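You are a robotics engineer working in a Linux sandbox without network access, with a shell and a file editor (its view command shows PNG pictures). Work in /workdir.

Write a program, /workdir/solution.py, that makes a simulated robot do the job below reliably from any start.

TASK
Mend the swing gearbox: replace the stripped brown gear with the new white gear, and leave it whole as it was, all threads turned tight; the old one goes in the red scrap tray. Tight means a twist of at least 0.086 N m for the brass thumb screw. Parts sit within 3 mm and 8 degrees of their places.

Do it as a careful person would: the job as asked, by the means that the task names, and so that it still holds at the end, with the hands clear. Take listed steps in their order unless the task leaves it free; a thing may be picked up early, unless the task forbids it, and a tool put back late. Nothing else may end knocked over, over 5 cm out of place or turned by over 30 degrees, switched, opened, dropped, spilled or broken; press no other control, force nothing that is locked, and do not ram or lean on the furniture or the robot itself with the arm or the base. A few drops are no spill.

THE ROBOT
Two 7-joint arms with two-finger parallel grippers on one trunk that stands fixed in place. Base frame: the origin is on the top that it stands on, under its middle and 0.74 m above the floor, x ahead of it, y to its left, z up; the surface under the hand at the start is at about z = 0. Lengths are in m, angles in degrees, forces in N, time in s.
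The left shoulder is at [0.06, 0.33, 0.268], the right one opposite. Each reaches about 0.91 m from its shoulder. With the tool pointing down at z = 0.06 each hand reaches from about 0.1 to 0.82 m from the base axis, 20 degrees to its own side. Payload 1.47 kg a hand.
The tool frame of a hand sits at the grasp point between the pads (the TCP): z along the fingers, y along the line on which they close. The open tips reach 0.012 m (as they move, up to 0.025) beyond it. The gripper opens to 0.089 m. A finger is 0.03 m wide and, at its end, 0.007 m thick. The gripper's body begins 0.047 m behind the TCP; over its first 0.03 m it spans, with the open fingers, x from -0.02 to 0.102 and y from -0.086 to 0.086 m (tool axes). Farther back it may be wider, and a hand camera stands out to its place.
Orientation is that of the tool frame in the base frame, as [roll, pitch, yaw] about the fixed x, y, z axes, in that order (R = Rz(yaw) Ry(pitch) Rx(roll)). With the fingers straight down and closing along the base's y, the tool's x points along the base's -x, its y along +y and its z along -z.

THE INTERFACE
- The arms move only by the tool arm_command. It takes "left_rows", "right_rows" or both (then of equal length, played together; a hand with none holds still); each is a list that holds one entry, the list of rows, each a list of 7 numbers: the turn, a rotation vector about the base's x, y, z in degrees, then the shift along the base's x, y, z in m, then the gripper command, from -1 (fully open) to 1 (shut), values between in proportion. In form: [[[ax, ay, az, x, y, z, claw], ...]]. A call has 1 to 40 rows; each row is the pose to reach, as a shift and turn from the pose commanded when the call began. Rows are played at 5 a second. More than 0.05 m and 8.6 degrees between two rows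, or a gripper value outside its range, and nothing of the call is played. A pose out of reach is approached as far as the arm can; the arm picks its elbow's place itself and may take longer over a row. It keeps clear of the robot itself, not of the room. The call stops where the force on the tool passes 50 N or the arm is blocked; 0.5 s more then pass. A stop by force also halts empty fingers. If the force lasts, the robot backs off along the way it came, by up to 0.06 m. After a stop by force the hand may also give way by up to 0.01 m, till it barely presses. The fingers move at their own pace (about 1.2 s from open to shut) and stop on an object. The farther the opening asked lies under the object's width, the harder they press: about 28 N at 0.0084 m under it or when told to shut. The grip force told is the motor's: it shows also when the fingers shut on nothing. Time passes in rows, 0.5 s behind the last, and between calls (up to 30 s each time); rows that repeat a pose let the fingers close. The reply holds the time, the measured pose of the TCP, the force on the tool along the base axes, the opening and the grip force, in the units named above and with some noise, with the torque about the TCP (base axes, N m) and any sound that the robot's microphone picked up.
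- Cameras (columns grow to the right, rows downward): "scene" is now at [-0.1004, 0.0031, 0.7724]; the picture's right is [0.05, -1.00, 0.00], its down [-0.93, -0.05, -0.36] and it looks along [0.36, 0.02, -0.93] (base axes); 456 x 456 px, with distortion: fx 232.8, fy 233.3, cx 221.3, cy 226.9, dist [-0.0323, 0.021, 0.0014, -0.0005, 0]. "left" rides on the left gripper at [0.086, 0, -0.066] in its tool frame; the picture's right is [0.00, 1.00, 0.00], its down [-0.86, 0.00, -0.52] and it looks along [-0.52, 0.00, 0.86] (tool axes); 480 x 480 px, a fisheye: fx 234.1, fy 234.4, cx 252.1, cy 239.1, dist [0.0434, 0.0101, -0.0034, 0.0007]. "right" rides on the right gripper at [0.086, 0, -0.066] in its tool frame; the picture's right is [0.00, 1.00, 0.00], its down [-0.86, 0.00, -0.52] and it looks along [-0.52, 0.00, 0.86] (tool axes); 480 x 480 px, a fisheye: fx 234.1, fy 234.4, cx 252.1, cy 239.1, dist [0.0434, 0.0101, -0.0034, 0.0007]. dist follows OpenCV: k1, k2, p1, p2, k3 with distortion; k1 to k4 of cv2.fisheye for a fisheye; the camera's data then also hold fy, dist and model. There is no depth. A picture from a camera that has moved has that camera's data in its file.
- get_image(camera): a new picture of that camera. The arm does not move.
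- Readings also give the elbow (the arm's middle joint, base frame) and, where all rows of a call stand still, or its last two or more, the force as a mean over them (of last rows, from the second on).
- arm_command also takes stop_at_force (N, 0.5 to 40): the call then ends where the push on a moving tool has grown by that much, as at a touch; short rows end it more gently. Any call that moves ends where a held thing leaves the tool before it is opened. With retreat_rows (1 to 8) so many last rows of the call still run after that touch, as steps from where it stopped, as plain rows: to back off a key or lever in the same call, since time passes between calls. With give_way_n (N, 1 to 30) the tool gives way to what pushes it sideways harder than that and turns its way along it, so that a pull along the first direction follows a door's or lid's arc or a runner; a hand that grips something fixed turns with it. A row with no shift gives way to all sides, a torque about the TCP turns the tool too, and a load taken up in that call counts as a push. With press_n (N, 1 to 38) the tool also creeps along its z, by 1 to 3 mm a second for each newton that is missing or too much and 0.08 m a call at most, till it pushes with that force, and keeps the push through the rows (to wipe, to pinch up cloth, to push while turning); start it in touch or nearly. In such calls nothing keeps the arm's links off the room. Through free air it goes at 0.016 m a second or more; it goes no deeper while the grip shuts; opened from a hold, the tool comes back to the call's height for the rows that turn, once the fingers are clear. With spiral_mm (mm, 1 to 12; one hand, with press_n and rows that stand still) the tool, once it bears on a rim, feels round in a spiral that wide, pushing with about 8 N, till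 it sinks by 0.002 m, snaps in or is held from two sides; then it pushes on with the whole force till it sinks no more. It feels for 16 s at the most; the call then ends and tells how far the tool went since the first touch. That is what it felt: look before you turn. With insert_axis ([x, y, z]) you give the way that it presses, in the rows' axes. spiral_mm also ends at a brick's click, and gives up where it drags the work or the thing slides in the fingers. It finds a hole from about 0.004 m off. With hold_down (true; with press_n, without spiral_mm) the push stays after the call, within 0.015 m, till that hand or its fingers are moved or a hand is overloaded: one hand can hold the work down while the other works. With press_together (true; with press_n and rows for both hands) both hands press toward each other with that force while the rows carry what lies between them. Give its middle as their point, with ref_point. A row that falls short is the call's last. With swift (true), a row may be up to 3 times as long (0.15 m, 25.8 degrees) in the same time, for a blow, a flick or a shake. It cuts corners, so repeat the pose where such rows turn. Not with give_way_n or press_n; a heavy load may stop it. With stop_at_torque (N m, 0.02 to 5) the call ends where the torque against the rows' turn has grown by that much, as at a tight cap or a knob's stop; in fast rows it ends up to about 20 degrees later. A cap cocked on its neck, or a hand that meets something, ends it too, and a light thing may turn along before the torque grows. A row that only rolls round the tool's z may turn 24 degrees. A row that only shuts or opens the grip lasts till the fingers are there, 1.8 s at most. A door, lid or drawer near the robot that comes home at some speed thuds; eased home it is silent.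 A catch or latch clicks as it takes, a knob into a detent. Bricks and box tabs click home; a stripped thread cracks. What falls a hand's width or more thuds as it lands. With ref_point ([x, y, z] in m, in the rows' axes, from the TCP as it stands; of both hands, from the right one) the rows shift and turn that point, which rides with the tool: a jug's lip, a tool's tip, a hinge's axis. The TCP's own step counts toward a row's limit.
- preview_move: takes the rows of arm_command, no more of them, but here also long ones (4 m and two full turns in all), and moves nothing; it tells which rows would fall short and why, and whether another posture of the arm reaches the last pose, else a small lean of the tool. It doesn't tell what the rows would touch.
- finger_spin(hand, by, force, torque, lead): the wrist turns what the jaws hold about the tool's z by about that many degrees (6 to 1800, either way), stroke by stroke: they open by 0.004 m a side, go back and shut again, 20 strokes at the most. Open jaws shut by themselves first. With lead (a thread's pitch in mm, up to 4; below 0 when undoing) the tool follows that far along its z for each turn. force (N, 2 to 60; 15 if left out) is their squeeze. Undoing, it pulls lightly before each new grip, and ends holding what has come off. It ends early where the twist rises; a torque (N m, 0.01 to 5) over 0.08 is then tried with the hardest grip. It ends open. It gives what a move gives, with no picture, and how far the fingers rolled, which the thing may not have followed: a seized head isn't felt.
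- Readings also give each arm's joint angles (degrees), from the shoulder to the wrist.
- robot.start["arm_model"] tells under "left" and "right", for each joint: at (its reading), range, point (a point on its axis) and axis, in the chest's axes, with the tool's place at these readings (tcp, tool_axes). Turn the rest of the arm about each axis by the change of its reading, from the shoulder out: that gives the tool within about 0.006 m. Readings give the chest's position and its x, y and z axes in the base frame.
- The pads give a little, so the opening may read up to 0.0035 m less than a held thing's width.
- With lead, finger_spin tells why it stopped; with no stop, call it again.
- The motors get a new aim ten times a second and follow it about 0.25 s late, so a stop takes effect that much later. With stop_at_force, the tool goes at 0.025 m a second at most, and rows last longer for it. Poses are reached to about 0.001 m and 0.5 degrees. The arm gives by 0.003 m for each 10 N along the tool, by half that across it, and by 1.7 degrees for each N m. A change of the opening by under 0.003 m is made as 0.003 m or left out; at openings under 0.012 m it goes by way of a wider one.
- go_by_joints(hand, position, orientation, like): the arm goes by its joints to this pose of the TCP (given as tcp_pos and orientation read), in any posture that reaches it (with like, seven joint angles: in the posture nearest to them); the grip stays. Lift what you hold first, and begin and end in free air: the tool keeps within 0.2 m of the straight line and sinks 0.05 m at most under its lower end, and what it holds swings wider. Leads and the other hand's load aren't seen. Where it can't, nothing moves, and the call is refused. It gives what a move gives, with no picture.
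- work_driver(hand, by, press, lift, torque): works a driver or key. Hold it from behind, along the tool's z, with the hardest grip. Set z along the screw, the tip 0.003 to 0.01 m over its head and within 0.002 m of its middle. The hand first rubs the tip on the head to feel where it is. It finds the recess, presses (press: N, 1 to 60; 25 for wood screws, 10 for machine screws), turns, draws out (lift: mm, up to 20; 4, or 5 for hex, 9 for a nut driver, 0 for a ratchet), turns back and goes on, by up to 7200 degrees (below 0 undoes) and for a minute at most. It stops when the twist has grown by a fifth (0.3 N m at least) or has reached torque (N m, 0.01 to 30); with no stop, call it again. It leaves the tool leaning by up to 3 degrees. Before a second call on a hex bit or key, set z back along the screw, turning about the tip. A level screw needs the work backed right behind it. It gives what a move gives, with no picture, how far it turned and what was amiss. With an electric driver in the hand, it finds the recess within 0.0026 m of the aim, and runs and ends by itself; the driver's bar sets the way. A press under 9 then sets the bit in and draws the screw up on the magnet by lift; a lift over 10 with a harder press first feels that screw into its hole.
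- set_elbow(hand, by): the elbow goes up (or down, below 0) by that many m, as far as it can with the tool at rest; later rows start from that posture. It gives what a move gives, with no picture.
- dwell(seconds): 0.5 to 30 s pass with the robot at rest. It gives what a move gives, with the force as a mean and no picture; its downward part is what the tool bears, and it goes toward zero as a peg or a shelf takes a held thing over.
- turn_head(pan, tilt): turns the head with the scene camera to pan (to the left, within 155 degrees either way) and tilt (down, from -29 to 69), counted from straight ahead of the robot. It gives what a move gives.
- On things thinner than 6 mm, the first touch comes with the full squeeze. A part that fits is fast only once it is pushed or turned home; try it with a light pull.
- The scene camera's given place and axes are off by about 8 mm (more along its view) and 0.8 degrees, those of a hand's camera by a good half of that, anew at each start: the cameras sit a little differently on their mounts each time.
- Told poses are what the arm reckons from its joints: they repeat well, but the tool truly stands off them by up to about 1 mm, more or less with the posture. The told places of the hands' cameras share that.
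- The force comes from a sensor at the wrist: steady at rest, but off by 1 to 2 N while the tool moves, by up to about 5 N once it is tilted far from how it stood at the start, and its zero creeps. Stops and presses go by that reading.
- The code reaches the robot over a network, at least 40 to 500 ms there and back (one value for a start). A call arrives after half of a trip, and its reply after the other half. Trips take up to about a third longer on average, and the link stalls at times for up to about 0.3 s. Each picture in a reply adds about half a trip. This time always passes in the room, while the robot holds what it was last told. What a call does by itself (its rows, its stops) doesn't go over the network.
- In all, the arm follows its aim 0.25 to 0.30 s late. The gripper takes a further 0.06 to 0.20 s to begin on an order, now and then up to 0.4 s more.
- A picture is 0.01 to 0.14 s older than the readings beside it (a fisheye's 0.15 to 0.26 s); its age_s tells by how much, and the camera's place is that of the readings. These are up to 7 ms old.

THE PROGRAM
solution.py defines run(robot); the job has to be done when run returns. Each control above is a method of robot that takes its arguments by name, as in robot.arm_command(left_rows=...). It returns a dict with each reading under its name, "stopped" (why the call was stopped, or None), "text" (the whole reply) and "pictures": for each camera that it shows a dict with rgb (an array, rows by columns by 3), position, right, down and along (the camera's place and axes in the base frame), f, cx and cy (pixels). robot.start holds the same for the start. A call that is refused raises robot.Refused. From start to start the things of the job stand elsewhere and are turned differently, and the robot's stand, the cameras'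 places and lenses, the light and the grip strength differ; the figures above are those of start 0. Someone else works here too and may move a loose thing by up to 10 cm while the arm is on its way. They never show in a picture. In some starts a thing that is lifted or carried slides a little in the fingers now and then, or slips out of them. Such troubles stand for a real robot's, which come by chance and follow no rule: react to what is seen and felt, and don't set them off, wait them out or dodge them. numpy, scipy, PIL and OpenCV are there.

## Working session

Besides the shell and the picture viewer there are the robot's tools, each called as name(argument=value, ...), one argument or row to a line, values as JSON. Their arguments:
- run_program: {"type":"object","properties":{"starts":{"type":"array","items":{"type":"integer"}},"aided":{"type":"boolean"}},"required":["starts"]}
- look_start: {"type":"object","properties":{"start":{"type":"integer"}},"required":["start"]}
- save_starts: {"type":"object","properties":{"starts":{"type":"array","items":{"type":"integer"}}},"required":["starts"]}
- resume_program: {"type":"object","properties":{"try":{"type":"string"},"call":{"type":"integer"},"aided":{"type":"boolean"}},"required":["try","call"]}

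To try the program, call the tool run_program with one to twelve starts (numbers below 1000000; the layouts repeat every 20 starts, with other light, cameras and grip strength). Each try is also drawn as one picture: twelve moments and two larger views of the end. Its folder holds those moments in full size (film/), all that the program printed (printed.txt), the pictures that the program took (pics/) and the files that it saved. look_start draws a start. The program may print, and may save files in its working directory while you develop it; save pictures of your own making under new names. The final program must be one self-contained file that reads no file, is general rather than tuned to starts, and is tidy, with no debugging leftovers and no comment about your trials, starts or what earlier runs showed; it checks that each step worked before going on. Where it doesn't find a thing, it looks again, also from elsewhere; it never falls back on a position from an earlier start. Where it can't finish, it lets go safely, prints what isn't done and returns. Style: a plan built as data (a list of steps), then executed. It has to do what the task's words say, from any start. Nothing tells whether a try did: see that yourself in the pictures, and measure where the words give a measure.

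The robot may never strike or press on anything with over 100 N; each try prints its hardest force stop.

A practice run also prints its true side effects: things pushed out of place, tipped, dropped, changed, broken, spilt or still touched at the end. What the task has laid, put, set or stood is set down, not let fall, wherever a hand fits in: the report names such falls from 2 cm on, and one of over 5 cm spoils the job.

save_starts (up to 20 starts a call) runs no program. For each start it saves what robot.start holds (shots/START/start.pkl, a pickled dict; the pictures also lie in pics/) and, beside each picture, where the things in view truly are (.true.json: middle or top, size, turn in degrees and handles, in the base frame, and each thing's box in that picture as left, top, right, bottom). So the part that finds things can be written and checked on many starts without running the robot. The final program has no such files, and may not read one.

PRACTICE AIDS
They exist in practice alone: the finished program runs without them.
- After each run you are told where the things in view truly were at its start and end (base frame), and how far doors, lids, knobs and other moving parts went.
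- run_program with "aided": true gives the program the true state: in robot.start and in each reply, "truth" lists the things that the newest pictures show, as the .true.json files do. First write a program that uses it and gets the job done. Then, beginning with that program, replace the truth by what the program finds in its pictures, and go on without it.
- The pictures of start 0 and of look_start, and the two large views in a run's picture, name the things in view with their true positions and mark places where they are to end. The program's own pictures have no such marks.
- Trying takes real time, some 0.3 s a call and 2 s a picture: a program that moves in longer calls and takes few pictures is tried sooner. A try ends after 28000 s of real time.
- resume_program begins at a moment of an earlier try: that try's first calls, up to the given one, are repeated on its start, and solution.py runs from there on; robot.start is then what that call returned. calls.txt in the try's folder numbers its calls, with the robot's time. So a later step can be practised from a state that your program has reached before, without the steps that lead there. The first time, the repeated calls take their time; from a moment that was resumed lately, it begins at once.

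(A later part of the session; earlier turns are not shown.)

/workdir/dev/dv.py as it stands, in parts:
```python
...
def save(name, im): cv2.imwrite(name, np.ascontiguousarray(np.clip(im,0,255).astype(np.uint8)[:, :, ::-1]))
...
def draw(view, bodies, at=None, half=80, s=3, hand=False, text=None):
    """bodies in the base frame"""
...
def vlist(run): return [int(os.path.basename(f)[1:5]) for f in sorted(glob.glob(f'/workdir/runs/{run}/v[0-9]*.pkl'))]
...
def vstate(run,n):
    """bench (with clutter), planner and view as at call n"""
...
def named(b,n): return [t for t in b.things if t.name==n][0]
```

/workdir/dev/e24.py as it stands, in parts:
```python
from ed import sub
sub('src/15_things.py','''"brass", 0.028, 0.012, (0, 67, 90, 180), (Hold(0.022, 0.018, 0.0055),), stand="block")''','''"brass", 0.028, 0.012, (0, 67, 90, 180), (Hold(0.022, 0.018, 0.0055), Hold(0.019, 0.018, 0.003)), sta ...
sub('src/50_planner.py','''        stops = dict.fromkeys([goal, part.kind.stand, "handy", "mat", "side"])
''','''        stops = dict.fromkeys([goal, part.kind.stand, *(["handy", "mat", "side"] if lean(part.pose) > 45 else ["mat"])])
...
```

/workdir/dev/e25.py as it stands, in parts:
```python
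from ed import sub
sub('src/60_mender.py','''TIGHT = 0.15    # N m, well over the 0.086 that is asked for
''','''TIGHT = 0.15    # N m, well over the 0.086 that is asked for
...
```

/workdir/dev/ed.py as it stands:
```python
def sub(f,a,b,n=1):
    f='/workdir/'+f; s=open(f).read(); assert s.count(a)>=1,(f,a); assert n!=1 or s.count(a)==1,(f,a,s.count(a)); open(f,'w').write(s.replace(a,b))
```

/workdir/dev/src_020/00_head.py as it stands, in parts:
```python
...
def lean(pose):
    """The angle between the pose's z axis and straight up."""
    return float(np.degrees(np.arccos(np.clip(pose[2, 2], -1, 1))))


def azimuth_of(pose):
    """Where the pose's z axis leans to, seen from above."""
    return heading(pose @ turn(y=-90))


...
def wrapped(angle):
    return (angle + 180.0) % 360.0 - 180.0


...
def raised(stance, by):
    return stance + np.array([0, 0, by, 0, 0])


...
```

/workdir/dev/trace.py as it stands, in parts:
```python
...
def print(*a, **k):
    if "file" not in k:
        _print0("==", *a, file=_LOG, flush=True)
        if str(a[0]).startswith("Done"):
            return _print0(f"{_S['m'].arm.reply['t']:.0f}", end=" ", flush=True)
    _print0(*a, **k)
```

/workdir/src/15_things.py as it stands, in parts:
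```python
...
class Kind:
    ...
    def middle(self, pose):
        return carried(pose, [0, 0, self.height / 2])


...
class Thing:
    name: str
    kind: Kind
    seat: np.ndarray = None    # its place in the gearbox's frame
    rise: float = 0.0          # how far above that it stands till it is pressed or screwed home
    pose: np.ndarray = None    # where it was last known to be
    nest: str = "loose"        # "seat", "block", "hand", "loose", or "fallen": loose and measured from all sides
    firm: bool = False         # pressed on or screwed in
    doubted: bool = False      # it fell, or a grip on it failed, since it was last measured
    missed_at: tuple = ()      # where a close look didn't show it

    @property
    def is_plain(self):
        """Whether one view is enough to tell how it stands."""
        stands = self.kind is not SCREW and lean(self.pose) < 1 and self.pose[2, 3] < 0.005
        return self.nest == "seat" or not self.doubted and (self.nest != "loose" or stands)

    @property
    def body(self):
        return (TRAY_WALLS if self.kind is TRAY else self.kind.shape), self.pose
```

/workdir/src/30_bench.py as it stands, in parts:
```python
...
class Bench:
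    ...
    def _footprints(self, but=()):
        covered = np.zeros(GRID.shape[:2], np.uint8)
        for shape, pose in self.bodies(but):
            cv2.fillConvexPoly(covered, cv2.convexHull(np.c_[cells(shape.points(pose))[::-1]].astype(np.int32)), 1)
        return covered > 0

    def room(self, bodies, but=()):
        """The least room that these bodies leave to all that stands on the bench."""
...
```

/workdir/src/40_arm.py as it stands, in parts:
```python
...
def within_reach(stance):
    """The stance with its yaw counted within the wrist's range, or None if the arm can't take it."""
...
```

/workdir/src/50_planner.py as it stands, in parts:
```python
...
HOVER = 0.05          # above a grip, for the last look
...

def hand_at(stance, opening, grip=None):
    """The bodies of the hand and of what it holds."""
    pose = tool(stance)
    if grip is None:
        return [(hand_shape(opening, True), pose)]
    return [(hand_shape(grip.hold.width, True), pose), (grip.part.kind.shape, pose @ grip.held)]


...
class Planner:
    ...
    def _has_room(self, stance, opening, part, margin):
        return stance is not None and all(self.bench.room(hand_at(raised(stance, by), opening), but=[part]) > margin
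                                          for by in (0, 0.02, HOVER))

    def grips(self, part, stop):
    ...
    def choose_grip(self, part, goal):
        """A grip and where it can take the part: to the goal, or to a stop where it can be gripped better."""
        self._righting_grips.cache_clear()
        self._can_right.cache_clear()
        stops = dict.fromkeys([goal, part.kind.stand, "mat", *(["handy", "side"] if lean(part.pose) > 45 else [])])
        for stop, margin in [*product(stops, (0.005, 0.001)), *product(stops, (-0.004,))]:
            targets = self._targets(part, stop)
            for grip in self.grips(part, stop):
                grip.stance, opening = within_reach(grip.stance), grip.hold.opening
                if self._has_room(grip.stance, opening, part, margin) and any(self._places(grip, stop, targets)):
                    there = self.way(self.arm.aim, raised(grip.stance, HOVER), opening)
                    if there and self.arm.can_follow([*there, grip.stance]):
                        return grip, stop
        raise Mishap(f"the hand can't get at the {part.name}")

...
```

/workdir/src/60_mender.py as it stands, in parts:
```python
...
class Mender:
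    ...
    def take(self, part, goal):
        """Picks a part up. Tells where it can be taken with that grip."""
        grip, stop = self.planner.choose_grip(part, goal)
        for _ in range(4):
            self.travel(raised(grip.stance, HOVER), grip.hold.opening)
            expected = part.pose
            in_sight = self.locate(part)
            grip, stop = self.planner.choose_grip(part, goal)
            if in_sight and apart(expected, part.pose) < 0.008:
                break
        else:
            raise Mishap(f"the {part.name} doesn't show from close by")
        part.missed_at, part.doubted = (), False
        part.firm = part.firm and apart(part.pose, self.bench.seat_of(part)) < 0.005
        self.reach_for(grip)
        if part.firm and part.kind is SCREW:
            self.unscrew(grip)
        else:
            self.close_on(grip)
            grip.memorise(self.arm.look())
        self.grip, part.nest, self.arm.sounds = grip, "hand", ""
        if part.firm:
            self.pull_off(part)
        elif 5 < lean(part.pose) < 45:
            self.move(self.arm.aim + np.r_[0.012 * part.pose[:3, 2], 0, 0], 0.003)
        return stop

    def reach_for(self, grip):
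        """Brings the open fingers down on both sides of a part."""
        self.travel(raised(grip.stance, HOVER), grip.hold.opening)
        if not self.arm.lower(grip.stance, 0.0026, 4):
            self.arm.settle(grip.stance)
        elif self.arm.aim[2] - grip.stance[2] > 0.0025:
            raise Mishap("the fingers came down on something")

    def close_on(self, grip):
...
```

```bash
cd /workdir/dev; python3 - <<'E'
from ed import sub
P='src/50_planner.py'
sub(P,'''        return stance is not None and all(self.bench.room(hand_at(raised(stance, by), opening), but=[part]) > margin
                                          for by in (0, 0.02, HOVER))
''','''        """Whether the open hand has this much room at a stance, and comes down to it without touching anything."""
        needs = [(0, margin), *((by, max(margin, 0.001)) for by in (HOVER, 0.017, 0.033, 0.075))]
        return stance is not None and all(self.bench.room(hand_at(raised(stance, by), opening), but=[part]) > need
                                          for by, need in needs)
''')
sub(P,'''        stops = dict.fromkeys([goal, part.kind.stand, "mat", *(["handy", "side"] if lean(part.pose) > 45 else [])])
''','''        lying = ["handy", "side", "upturned"] if lean(part.pose) > 45 else []
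        stops = dict.fromkeys([goal, part.kind.stand, "mat", *lying])
''')
sub(P,'''                grip.stance, opening = within_reach(grip.stance), grip.hold.opening
''','''                if any(is_like(grip.stance, blocked) for blocked in part.blocked):
                    continue
                grip.stance, opening = within_reach(grip.stance), grip.hold.opening
''')
sub(P,'''def hand_at(stance''','''def is_like(a, b):
    """Whether the fingers stand much the same at these two stances."""
    return np.linalg.norm((a - b)[:3]) < 0.004 and abs(wrapped(a[3] - b[3])) < 10 and abs(a[4] - b[4]) < 10


def hand_at(stance''')
sub('src/15_things.py','''    missed_at: tuple = ()      # where a close look didn't show it
''','''    missed_at: tuple = ()      # where a close look didn't show it
    blocked: tuple = ()        # the stances that the fingers couldn't get down to since it was last held
''')
M='src/60_mender.py'
sub(M,'''        elif self.arm.aim[2] - grip.stance[2] > 0.0025:
''','''        elif self.arm.aim[2] - grip.stance[2] > 0.0025:
            grip.part.blocked += (grip.stance,) * (grip.part.nest == "fallen")
''')
sub(M,'''        self.grip, part.nest, self.arm.sounds = grip, "hand", ""
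''','''        self.grip, part.nest, part.blocked, self.arm.sounds = grip, "hand", (), ""
''')
E
cat > u12.py <<'E'
from dv import *
import time
for run,name,goal in [a.split(',') for a in sys.argv[1:]]:
    ns=vlist(run); b,pl,v,r=vstate(run,ns[-1]); part=named(b,name)
    print(run,name,part.nest,np.round(part.kind.middle(part.pose)*1000),round(lean(part.pose)),round(azimuth_of(part.pose)))
    for k in range(3):
        t=time.time()
        try:
            g,stop=pl.choose_grip(part,goal); print('  ',np.round(g.stance*[1000,1000,1000,1,1]),g.hold.width,stop,'room',round(1000*b.room(hand_at(g.stance,g.hold.opening),but=[part]),1),round(time.time()-t))
            part.blocked+=(g.stance,)
        except Mishap as e: print('  ',e,round(time.time()-t)); break
E
python3 u12.py "026_start13,near screw,seat" "026_start14,knob,mat" "026_start17,white gear,seat" "026_start2,far screw,block" "020_start37,knob,mat"
python3 - <<'E'
from dv import *
run='026_start17'; ns=vlist(run); b,pl,v,r=vstate(run,ns[-1]); part=named(b,'white gear')
im=np.dstack([np.clip(b.clutter*2500,0,255)]*3); im[b._footprints()]=(255,0,0)
im=cv2.resize(im[::-1,::-1].astype(np.uint8),None,fx=1.4,fy=1.4,interpolation=cv2.INTER_NEAREST)
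a=draw(v,[part.body],half=240,s=1); a=cv2.resize(a,(504,504))
save('/workdir/v/c17.png',np.hstack([im,a]))
E
```

```text
026_start13 near screw fallen [ 339. -260.   14.] 180 0
   [ 329. -260.   27. -180.    0.] 0.018 upturned room 5.4 14
   [ 329. -260.   31. -180.    0.] 0.018 upturned room 5.5 13
   [ 335. -260.   32. -180.    8.] 0.018 upturned room 1.7 15
026_start14 knob fallen [285. -91.  32.] 0 0
   the hand can't get at the knob 32
026_start17 white gear fallen [ 460. -202.   11.] 109 -163
   the hand can't get at the white gear 3
026_start2 far screw loose [ 372. -130.   31.] 69 93
   the hand can't get at the far screw 16
020_start37 knob fallen [ 476. -269.   10.] 90 -150
   the hand can't get at the knob 2
```

View /workdir/v/c17.png

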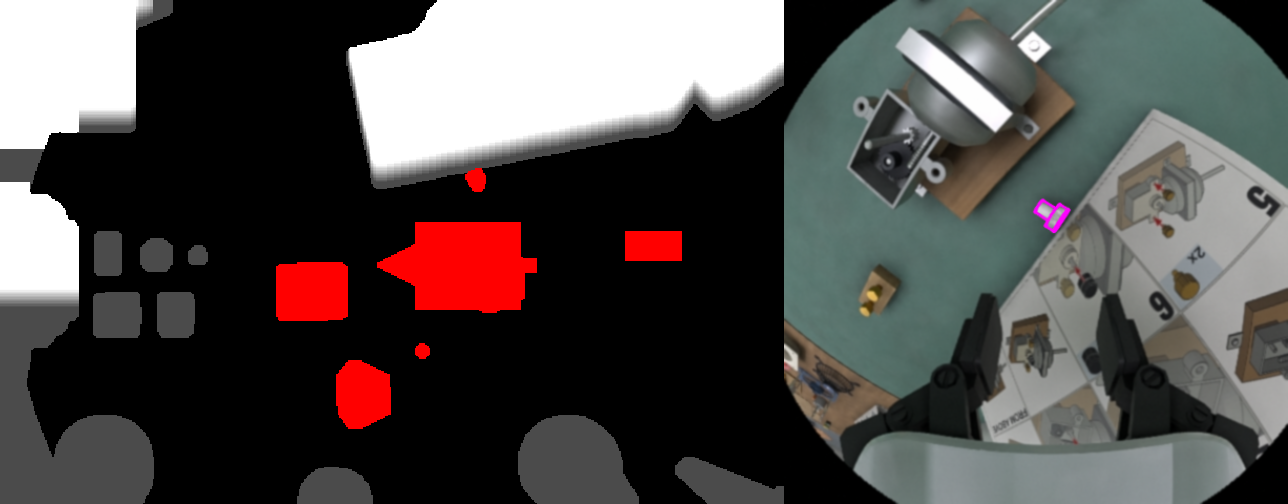

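```bash
cd /workdir; python3 - <<'E'
import glob,re
n=0
for f in sorted(glob.glob('runs/*/trace.txt')):
    L=open(f).read().split('\n'); n+=1
    for i,l in enumerate(L):
        if 'left the tool' in l:
            prev=[x for x in L[:i] if 'choose_grip' in x][-1]
            nxt=[x for x in L[i:] if ('find' in x and 'ERR' in x)][:1]
            print(f[5:-10], re.search(r'p\[[^]]*\]',l).group(0), re.search(r"\('([^']*)', (\[[^]]*\])",prev).groups(), (nxt[0].split('at ')[1][:40] if nxt else ''), 'steps',sum(x.startswith('== Done') for x in L))
print(n)
E
grep -l "slipped" runs/01[2-5]*/printed.txt | wc -l; ls -d runs/01[2-9]* | wc -l
```

```text
014_start10 p[368.6, -334.2, 130.7] ('far screw', '[367.5, -333.9, 51.8]') [363.1, -326.9, 46.0] lean 180 heading 1 steps 8
016_start10 p[320.6, -246.1, 144.9] ('near screw', '[282.5, -119.6, 108.8]') [358.8, -305.5, 1.6] lean 67 heading 114 steps 17
016_start10 p[166.8, 38.1, 162.1] ('cover', '[167.4, 38.0, 30.0]') [167.7, 55.8, 0.0] lean 0 heading 23.2 E steps 17
017_start15 p[368.4, -232.5, 103.2] ('near screw', '[368.1, -233.2, 51.8]') [359.9, -233.0, 18.0] lean 0 heading 0.0 steps 17
017_start5 p[320.9, -241.3, 144.7] ('near screw', '[282.0, -19.9, 108.8]') [312.4, -202.5, 1.6] lean 67 heading -10 steps 2
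017_start9 p[367.1, -298.5, 159.9] ('near screw', '[283.1, -119.3, 108.8]') [346.9, -238.7, 1.6] lean 67 heading 79. steps 17
020_start27 p[274.0, -70.3, 151.9] ('brown gear', '[274.0, -70.3, 96.2]') merit 1.99  steps 17
020_start36 p[303.6, 185.9, 174.9] ('brown gear', '[323.5, -18.9, 97.8]') [306.9, 136.2, 0.0] lean 0 heading 0.0 E steps 14
026_start11 p[322.7, -20.6, 162.1] ('brown gear', '[322.7, -20.1, 97.8]') [322.5, -19.9, 54.5] lean 0 heading 0.3  steps 17
026_start19 p[319.3, -279.7, 148.3] ('near screw', '[367.9, -425.8, 51.8]') [303.0, -232.2, 1.6] lean 67 heading -73 steps 17
026_start19 p[319.9, -294.0, 97.3] ('near screw', '[319.5, -294.2, 41.8]') [319.5, -295.5, 0.0] lean 0 heading 0.0  steps 17
026_start19 p[318.9, -295.2, 81.8] ('near screw', '[319.0, -295.0, 41.8]') [357.1, -276.5, 28.0] lean 180 heading 1 steps 17
67
5
44
```

```bash
cd /workdir && cat dev/build.sh && dev/build.sh && wc -l solution.py && awk 'length>120{print FILENAME": "FNR": "length}' solution.py; python3 -c "import ast;ast.parse(open('solution.py').read())"; grep -n -i -E "trial|start [0-9]|earlier run|debug|truth|open\(" solution.py | head -20
```

```text
#!/bin/bash
# usage: build.sh [extra dev files...]
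cd /workdir; cat src/*.py "$@" > solution.py; python3 -c "import ast;ast.parse(open('/workdir/solution.py').read())"; wc -l solution.py
1823 solution.py
1823 solution.py
820:            trials = []
832:                        trials.append((float(match[i, j]), shift(*spot) @ rest))
833:            for match, pose in sorted(trials, key=lambda trial: -trial[0])[:3]:
1336:        def is_open(yaw):
```

```bash
cd /workdir && sed -n 1,520p solution.py
```

```text
"""Mend the swing gearbox: swap the stripped brown gear for the new white one.

The right arm does the job. Its hand camera finds every thing by laying the outline of a
simple solid model on the edges in the picture. Lengths are in m, angles in degrees and
poses are 4 x 4 matrices in the robot's base frame.
"""
from contextlib import suppress
from dataclasses import dataclass, replace
from functools import cached_property, lru_cache
from itertools import islice, product, takewhile

import cv2
import numpy as np
from scipy import ndimage
from scipy.spatial.transform import Rotation


class Trouble(Exception):
    """A step could not be done."""


class Mishap(Trouble):
    """Something went wrong that another try may put right."""


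# ---------------------------------------------------------------------------- poses

def shift(x=0.0, y=0.0, z=0.0):
    pose = np.eye(4)
    pose[:3, 3] = x, y, z
    return pose


def turn(x=0.0, y=0.0, z=0.0):
    """The pose that turns by this rotation vector."""
    pose = np.eye(4)
    pose[:3, :3] = cv2.Rodrigues(np.radians([x, y, z]))[0]
    return pose


def inverse(pose):
    return np.linalg.inv(pose)


def carried(pose, points):
    """Points of a frame, given in the frame that the pose is counted in."""
    return np.asarray(points, float) @ pose[:3, :3].T + pose[:3, 3]


def turn_between(a, b):
    """The rotation vector, about the base's axes, that leads from pose a to pose b."""
    return Rotation.from_matrix(b[:3, :3] @ a[:3, :3].T).as_rotvec(degrees=True)


def heading(pose):
    """Where the pose's x axis points, seen from above."""
    return float(np.degrees(np.arctan2(pose[1, 0], pose[0, 0])))


def lean(pose):
    """The angle between the pose's z axis and straight up."""
    return float(np.degrees(np.arccos(np.clip(pose[2, 2], -1, 1))))


def azimuth_of(pose):
    """Where the pose's z axis leans to, seen from above."""
    return heading(pose @ turn(y=-90))


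def apart(a, b):
    """The distance between two poses, seen from above."""
    return float(np.linalg.norm(a[:2, 3] - b[:2, 3]))


def wrapped(angle):
    return (angle + 180.0) % 360.0 - 180.0


def tool(stance):
    """The tool's pose for a stance (x, y, z, yaw, tilt).

    The fingers point down and the camera rides behind them, facing yaw. A tilt above 0 lowers the camera.
    """
    return shift(*stance[:3]) @ turn(z=stance[3]) @ turn(y=180.0 - stance[4])


def raised(stance, by):
    return stance + np.array([0, 0, by, 0, 0])


def facing(stance, yaw):
    return np.array([*stance[:3], yaw, stance[4]])


def between(a, b, step, angle=7.5):
    """Even steps from stance a, which is left out, to stance b."""
    count = max(1, int(np.ceil(max(np.linalg.norm((b - a)[:3]) / step, np.linalg.norm((b - a)[3:]) / angle))))
    return [a + (b - a) * (index + 1) / count for index in range(count)]


def ramp(value, low, high):
    return np.clip((value - low) / (high - low), 0, 1)


# ---------------------------------------------------------------------------- solid models

@dataclass
class Cylinder:
    radius: float
    low: float
    high: float
    x: float = 0.0
    y: float = 0.0

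    def depth(self, points):
        """How deep the points lie inside; below 0 outside."""
        across = self.radius - np.hypot(points[:, 0] - self.x, points[:, 1] - self.y)
        return np.minimum(across, np.minimum(points[:, 2] - self.low, self.high - points[:, 2]))

    def entry(self, eye, rays, trim):
        """How far along each ray it is met; infinite where it is missed."""
        offset = eye[:2] - (self.x, self.y)
        square = rays[:, 0] ** 2 + rays[:, 1] ** 2 + 1e-12
        middle = -(rays[:, :2] @ offset) / square
        half = middle ** 2 - (offset @ offset - (self.radius - trim) ** 2) / square
        ends = (np.array([[self.low + trim], [self.high - trim]]) - eye[2]) / (rays[:, 2] + 1e-12)
        first = np.maximum(middle - np.sqrt(np.abs(half)), ends.min(0))
        last = np.minimum(middle + np.sqrt(np.abs(half)), ends.max(0))
        return np.where((half > 0) & (first < last) & (last > 0), first, np.inf)

    def edges(self):
        return [circle(self.radius, z, self.x, self.y) for z in (self.low, self.high)]

    def flanks(self, eye):
        """The two lines along which its side turns out of sight."""
        offset = eye[:2] - (self.x, self.y)
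        reach = np.linalg.norm(offset)
        if reach <= self.radius:
            return []
        angles = np.arctan2(offset[1], offset[0]) + np.arccos(self.radius / reach) * np.array([-1, 1])
        feet = np.c_[self.x + self.radius * np.cos(angles), self.y + self.radius * np.sin(angles)]
        return [line([*foot, self.low], [*foot, self.high]) for foot in feet]


@dataclass
class Box:
    low: tuple
    high: tuple

    def depth(self, points):
        return np.minimum(points - self.low, self.high - points).min(1)

    def entry(self, eye, rays, trim):
        ends = (np.array([np.add(self.low, trim), np.subtract(self.high, trim)]) - eye)[:, None] / (rays + 1e-12)
        first, last = ends.min(0).max(1), ends.max(0).min(1)
        return np.where((first < last) & (last > 0), first, np.inf)

    def edges(self):
        corners = np.array([[x, y, z] for x, y, z in np.ndindex(2, 2, 2)])
        places = np.where(corners, self.high, self.low)
        return [line(places[i], places[j]) for i in range(8) for j in range(i)
                if np.abs(corners[i] - corners[j]).sum() == 1]

    def flanks(self, eye):
        return []


def circle(radius, z, x=0.0, y=0.0):
    """Points on a level circle, each followed by the circle's direction there."""
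    angles = np.linspace(0, 2 * np.pi, int(np.clip(radius * 4000, 14, 48)), endpoint=False)
    cos, sin, flat = np.cos(angles), np.sin(angles), np.zeros_like(angles)
    return np.c_[x + radius * cos, y + radius * sin, z + flat, -sin, cos, flat]


def line(a, b):
    """Points on a line, each followed by its direction."""
    way = np.subtract(b, a)
    length = np.linalg.norm(way)
    count = int(length / 0.002)
    shares = (np.arange(count)[:, None] + 0.5) / max(count, 1)
    return np.c_[a + shares * way, np.tile(way / length, (count, 1))]


class Shape:
    """A body made of cylinders and boxes, with the rims of its holes as marks."""

    def __init__(self, solids, marks=()):
        self.solids = solids
        edges = [self._outer(edge, solid) for solid in solids for edge in solid.edges()]
        self.edges = np.vstack([*edges, *marks])

    def _outer(self, edge, owner):
        for solid in self.solids:
            if solid is not owner:
                edge = edge[solid.depth(edge[:, :3]) < -1e-4]
        return edge

    def outline(self, eye):
        """All lines that may show as edges from the eye, hidden or not."""
        return np.vstack([self.edges, *(flank for solid in self.solids for flank in solid.flanks(eye))])

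    def entry(self, pose, rays, trim=0.0):
        """How far along rays from the origin the body at this pose is met."""
        eye, rays = inverse(pose)[:3, 3], rays @ pose[:3, :3]
        return np.min([solid.entry(eye, rays, trim) for solid in self.solids], axis=0)

    def depth(self, pose, points):
        """How deep the points lie inside the body at this pose; below 0 outside."""
        points = carried(inverse(pose), points)
        return np.max([solid.depth(points) for solid in self.solids], axis=0)

    def points(self, pose):
        return carried(pose, self.edges[:, :3])


def gap_between(a, b):
    """The room between two bodies, each a shape with its pose; below 0 where they overlap."""
    return -max(a[0].depth(a[1], b[0].points(b[1])).max(), b[0].depth(b[1], a[0].points(a[1])).max())


# ---------------------------------------------------------------------------- the hand and the things

WIDEST = 0.089
SHOULDER = np.array([0.06, -0.33, 0.268])
OWN_BODY = Shape([Cylinder(0.06, 0, 0.32, *SHOULDER[:2]), Cylinder(0.045, 0, 0.5)])


def tip_reach(opening):
    """How far the fingertips stand beyond the TCP at this opening."""
    return float(np.interp(opening, [0, 0.012, 0.026, 0.035, 0.05, WIDEST],
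                           [0.0245, 0.0253, 0.0253, 0.0246, 0.023, 0.0124]))


@lru_cache(maxsize=None)
def _hand_shape(opening, whole):
    tip, gap = tip_reach(opening), opening / 2
    solids = [Box((-0.02, -0.06, -0.09), (0.032, 0.06, -0.043))]
    for inner, outer, end in ((0, 0.0075, tip), (0.004, 0.02, tip - 0.02), (0.004, 0.044, tip - 0.042)):
        solids += [Box((-0.015, gap + inner, -0.06), (0.015, gap + outer, end)),
                   Box((-0.015, -gap - outer, -0.06), (0.015, -gap - inner, end))]
    if whole:
        solids += [Box((0, -0.028, -0.11), (0.102, 0.028, -0.047)),
                   Cylinder(0.056, -0.17, -0.077), Cylinder(0.06, -0.26, -0.17)]
    return Shape(solids)


def hand_shape(opening, whole=False):
    """The hand in the tool frame: the whole of it, or only what its own camera sees."""
    return _hand_shape(round(opening, 3), whole)


@dataclass
class Hold:
    """A round section of a part for the pads: its middle on the axis, its width, and how far the tips reach past."""
    height: float
    width: float
    depth: float

    @property
    def opening(self):
        return self.width + 0.01


@dataclass
class Kind:
    """What a thing is like. Its frame stands at the foot of its axis, z up."""
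    shape: Shape
    colour: str
    height: float
    radius: float
    rests: tuple = (0,)        # the leans at which it stays lying
    holds: tuple = ()          # the first is the one for fitting it
    round: bool = True
    rights_itself: float = 0   # let go at up to this lean, it comes to stand
    stand: str = "mat"         # where it stands safely

    def resting(self, lean_angle, azimuth=0.0):
        """Its pose on the ground, with the middle of its axis over the origin and its top leaning to azimuth."""
        pose = turn(z=azimuth) @ turn(y=lean_angle) @ shift(z=-self.height / 2)
        lift = self.height / 2 if lean_angle % 180 == 0 else -self.shape.points(pose)[:, 2].min()
        return shift(z=lift) @ pose

    def resting_poses(self, step):
        """For each lean at which it rests, its poses on the ground this many degrees apart."""
        def azimuths(angle):
            return [0] if self.round and angle % 180 == 0 else range(0, 360, step)
        return [[self.resting(angle, azimuth) for azimuth in azimuths(angle)] for angle in self.rests]

    def middle(self, pose):
        return carried(pose, [0, 0, self.height / 2])


def gear_kind(colour, hub):
    shape = Shape([Cylinder(0.0127, 0.0002, 0.0096), Cylinder(hub / 2, 0.0096, 0.026)],
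                  [circle(0.0034, 0.026), circle(0.0034, 0.0002)])
    return Kind(shape, colour, 0.026, 0.014, (0, 90, 109, 180), (Hold(0.021, hub, 0.0045), Hold(0.005, 0.025, 0.004)),
                rights_itself=25)


EAR = 0.04           # from the shaft to each screw
PITCH = 0.0008
THREAD_TURNS = 5.6
BLOCK_HOLE = 0.022   # from the screw block's middle to each hole

NEW_GEAR = gear_kind("pale", 0.014)
OLD_GEAR = gear_kind("brown", 0.0133)
KNOB = Kind(Shape([Cylinder(0.0098, 0.0012, 0.0196)], [circle(0.0034, 0.0012)]),
            "dark", 0.02, 0.012, (0, 90, 180), (Hold(0.01, 0.0198, 0.008),), rights_itself=20)
SCREW = Kind(Shape([Cylinder(0.002, 0.001, 0.0082), Cylinder(0.0049, 0.0082, 0.0164),
                    Cylinder(0.0087, 0.0164, 0.0278)]),
             "brass", 0.028, 0.012, (0, 67, 90, 180), (Hold(0.022, 0.018, 0.0055), Hold(0.019, 0.018, 0.003)),
             stand="block")
COVER = Kind(Shape([Box((-0.028, -0.0503, 0), (0.028, 0.0237, 0.003)),
                    Box((-0.0482, -0.009, 0), (0.0482, 0.009, 0.003)), Cylinder(0.012, 0.003, 0.017)],
                   [circle(0.0033, 0.017), circle(0.0026, 0.003, -EAR), circle(0.0026, 0.003, EAR)]),
             "pale", 0.017, 0.045, holds=(Hold(0.01, 0.0235, 0.0053),), round=False)
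BLOCK = Kind(Shape([Box((-0.04, -0.02, 0), (0.04, 0.02, 0.018))],
                   [circle(0.0027, 0.018, -BLOCK_HOLE), circle(0.0027, 0.018, BLOCK_HOLE)]),
             "wood", 0.018, 0.035, round=False)
TRAY = Kind(Shape([Box((-0.05, -0.04, 0), (0.05, 0.04, 0.024))]), "red", 0.024, 0.05, round=False)
TRAY_WALLS = Shape([Box((-0.05, -0.04, 0), (0.05, 0.04, 0.004)),
                    Box((-0.05, -0.04, 0), (-0.046, 0.04, 0.024)), Box((0.046, -0.04, 0), (0.05, 0.04, 0.024)),
                    Box((-0.05, -0.04, 0), (0.05, -0.036, 0.024)), Box((-0.05, 0.036, 0), (0.05, 0.04, 0.024))])

# The gearbox's frame stands on the bench under the long shaft, x along the screws, y toward the motor.
STAND = Shape([Box((-0.045, -0.0448, 0), (0.0797, 0.1053, 0.022)),       # board
               Box((-0.0216, 0.055, 0.022), (0.0586, 0.069, 0.1006))])   # the motor's band
WORKS = Shape([Box((-0.028, -0.05, 0.022), (0.028, 0.024, 0.055)),       # case
               Cylinder(0.003, 0.055, 0.106),                            # long shaft
               Box((-0.028, -0.05, 0.055), (0.028, -0.047, 0.0715)),     # walls
               Box((-0.028, 0.021, 0.055), (0.028, 0.024, 0.0715)),
               Box((-0.028, -0.05, 0.055), (-0.025, 0.024, 0.0715)),
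               Box((0.025, -0.05, 0.055), (0.028, 0.024, 0.0715)),
               Box((-0.048, -0.008, 0.055), (-0.025, 0.008, 0.0715)),    # threaded ears
               Box((0.025, -0.008, 0.055), (0.048, 0.008, 0.0715)),
               Box((-0.004, 0.025, 0.022), (0.041, 0.036, 0.082)),       # motor
               Box((-0.014, 0.036, 0.022), (0.051, 0.098, 0.094)),
               Box((0.015, 0.098, 0.057), (0.022, 0.16, 0.065))])
FIXING_TABS = Shape([Box((0.007, -0.066, 0), (0.028, 0.126, 0.005))])
SHAFT_TOP = 0.106
COVER_TOP = 0.075


@dataclass(eq=False)
class Thing:
    name: str
    kind: Kind
    seat: np.ndarray = None    # its place in the gearbox's frame
    rise: float = 0.0          # how far above that it stands till it is pressed or screwed home
    pose: np.ndarray = None    # where it was last known to be
    nest: str = "loose"        # "seat", "block", "hand", "loose", or "fallen": loose and measured from all sides
    firm: bool = False         # pressed on or screwed in
    doubted: bool = False      # it fell, or a grip on it failed, since it was last measured
    missed_at: tuple = ()      # where a close look didn't show it
    blocked: tuple = ()        # the stances that the fingers couldn't get down to since it was last held

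    @property
    def is_plain(self):
        """Whether one view is enough to tell how it stands."""
        stands = self.kind is not SCREW and lean(self.pose) < 1 and self.pose[2, 3] < 0.005
        return self.nest == "seat" or not self.doubted and (self.nest != "loose" or stands)

    @property
    def body(self):
        return (TRAY_WALLS if self.kind is TRAY else self.kind.shape), self.pose


# ---------------------------------------------------------------------------- pictures

CELL = 0.002
CORNER = np.array([0.0, -0.64])
GRID = CORNER + CELL * np.stack(np.meshgrid(np.arange(360), np.arange(560), indexing="ij"), axis=-1)
GRID_HEIGHT = 0.01


def cells(points):
    """The index of the bench's grid under each point."""
    index = np.rint((np.asarray(points)[..., :2] - CORNER) / CELL).astype(int)
    return tuple(np.moveaxis(np.clip(index, 0, np.subtract(GRID.shape[:2], 1)), -1, 0))


def level(xy, z):
    return np.concatenate([xy, np.full((*xy.shape[:-1], 1), z)], axis=-1)


def camera_pose(picture):
    pose = shift(*picture["position"])
    pose[:3, :3] = Rotation.from_matrix(np.c_[picture["right"], picture["down"], picture["along"]]).as_matrix()
    return pose


def sample(image, pixels):
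    pixels = pixels.astype(np.float32)
    return cv2.remap(image, pixels[..., 0], pixels[..., 1], cv2.INTER_LINEAR)


class View:
    """A picture of the hand's fisheye camera.

    The mount is where the camera is meant to sit on the tool; the error is how far it sits off that.
    """

    def __init__(self, picture, opening, mount, error):
        self.rgb = cv2.GaussianBlur(picture["rgb"].astype(np.float32), (0, 0), 0.7)
        self.focal = np.array([picture["f"], picture["fy"]])
        self.centre = np.array([picture["cx"], picture["cy"]])
        self.lens = np.asarray(picture["dist"], float)
        self.told = camera_pose(picture)
        self.tool = self.told @ inverse(mount)
        self.hand = hand_shape(opening)
        self.correct(error)

    def correct(self, error):
        self.camera = self.told @ error
        self.to_camera = inverse(self.camera)

    def _bent(self, angle):
        return angle * np.polyval([*self.lens[::-1], 1.0], angle ** 2)

    def pixels(self, points):
        """The pixels of points that are given in the camera's frame."""
        aside = np.maximum(np.linalg.norm(points[..., :2], axis=-1, keepdims=True), 1e-9)
        angle = np.minimum(np.arctan2(aside, points[..., 2:]), 1.6)
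        return self.centre + self.focal * points[..., :2] * self._bent(angle) / aside

    def project(self, points):
        return self.pixels(carried(self.to_camera, points))

    def shows(self, points, hand_margin=0.0):
        """Which of these points of the camera's frame lie well within the picture and clear of the hand."""
        pixels = self.pixels(points)
        shown = np.all((pixels > 5) & (pixels < np.subtract(self.rgb.shape[1::-1], 6)), axis=-1)
        shown &= np.linalg.norm((pixels - self.centre) / self.focal, axis=-1) < 1.08
        shown[shown] = self.hand.entry(self.to_camera @ self.tool, points[shown], -hand_margin) > 1
        return shown

    @cached_property
    def shown(self):
        """Which cells of the bench's grid the picture shows."""
        return self.shows(carried(self.to_camera, level(GRID, GRID_HEIGHT)), 0.002)

    @cached_property
    def colours(self):
        """For each colour, how well each pixel fits it. Colours are judged against the green of the mat."""
        tones = np.log(self.rgb + 2)
        near = self.shown & (np.abs(GRID[..., 0] - 0.27) < 0.17) & (np.abs(GRID[..., 1] + 0.05) < 0.45)
        bench = sample(tones, self.project(level(GRID, GRID_HEIGHT)))[near if near.sum() > 500 else self.shown]
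        green = bench[:, 1] - bench[:, 0]
        tones = tones - np.median(bench[np.abs(green - np.percentile(green, 88)) < 0.06], axis=0)
        light, red, yellow = tones.mean(-1), tones[..., 0] - tones[..., 1], tones[..., 1] - tones[..., 2]
        mat = 1 - ramp(np.hypot(red, yellow), 0.07, 0.15)
        grey = (1 - mat) * ramp(red, 0.42, 0.34) * ramp(np.abs(yellow), 0.24, 0.16)
        return {
            "mat": mat * ramp(light, -1.3, -1.0),
            "pale": grey * ramp(light, -0.75, -0.25),
            "dark": np.maximum(grey * ramp(light, -0.05, -0.3), ramp(light, -0.8, -1.1) * ramp(yellow, 0.3, 0.2)),
            "brass": ramp(yellow, 0.42, 0.58) * ramp(red, 0.8, 0.7),
            "wood": ramp(red, 0.28, 0.36) * ramp(red, 0.62, 0.54) * ramp(yellow, 0.12, 0.2) * ramp(yellow, 0.6, 0.5),
            "brown": ramp(red, 0.4, 0.5) * ramp(yellow, 0.18, 0.32),
            "red": ramp(red, 0.6, 0.85) * ramp(yellow, 0.45, 0.3),
        }

    def top(self, colour, z=GRID_HEIGHT):
        """How well the picture fits a colour over the bench's grid, taken at height z."""
        return sample(self.colours[colour], self.project(level(GRID, z))) * self.shown

    def contour(self, scene, around=()):
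        """For each body of a scene in the camera's frame: its edge points in sight, with their directions."""
        blockers = [*scene, *((shape, self.to_camera @ pose) for shape, pose in around)]
        found = []
        for shape, pose in scene:
            outline = shape.outline(inverse(pose)[:3, 3])
            points = carried(pose, outline[:, :3])
            seen = self.shows(points, 0.0005)
            for other, other_pose in blockers:
                seen &= other.entry(other_pose, points, 0.00005) > 1
            found.append(outline[seen])
        return found

    def normals(self, outline, pose):
        """The pixels of outline points, and the picture's direction across the outline at each."""
        pixels = self.pixels(carried(pose, outline[:, :3]))
        along = self.pixels(carried(pose, outline[:, :3] + 1e-4 * outline[:, 3:])) - pixels
        along /= np.maximum(np.linalg.norm(along, axis=1, keepdims=True), 1e-9)
        return pixels, along[:, ::-1] * (1, -1)

    def contrast(self, pixels, normals, offsets):
        """The change of colour per pixel across each outline point, at these offsets from it."""
        def colours(at):
            spots = pixels[:, None] + normals[:, None] * at[None, :, None]
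            beside = normals[:, None, ::-1] * (0.8, -0.8)
            return sample(self.rgb, spots + beside) + sample(self.rgb, spots - beside)
        return np.linalg.norm(colours(offsets + 0.6) - colours(offsets - 0.6), axis=-1) / 2.4


@dataclass
class Fit:
    values: np.ndarray
    support: float = 0.0   # the share of the outline that lies on an edge
    count: int = 0         # the number of outline points in sight


def nearest_edges(view, pixels, normals, reach):
    """For each outline point: the offset of the likeliest edge within about reach pixels, and its weight."""
    offsets = np.arange(-2 * reach - 1, 2 * reach + 1.01, 0.5)
    contrast = view.contrast(pixels, normals, offsets)
    before, here, after = contrast[:, :-2], contrast[:, 1:-1], contrast[:, 2:]
    merit = np.where((here > before) & (here >= after), here / (here + 12), 0.0)
    merit *= np.exp(-0.5 * (offsets[1:-1] / reach) ** 2)
    best = np.arange(len(pixels)), merit.argmax(1)
    fine = 0.25 * (after - before)[best] / np.maximum((2 * here - before - after)[best], 1e-6)
    weight = np.where(merit[best] > 0, ramp(here[best], 2, 9), 0.0)
    return offsets[1:-1][best[1]] + np.clip(fine, -0.25, 0.25), weight


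def fit_outline(views, scene, start, spread, reaches=(3, 2, 1.5, 1, 1), around=()):
    """Moves the values from start till the outlines of scene(values, view) lie on the views' edges.

    The scene is a list of shapes with their poses in the camera's frame. Spread tells how far each
    value may be off. The bodies around, given in the base frame, only hide things.
```

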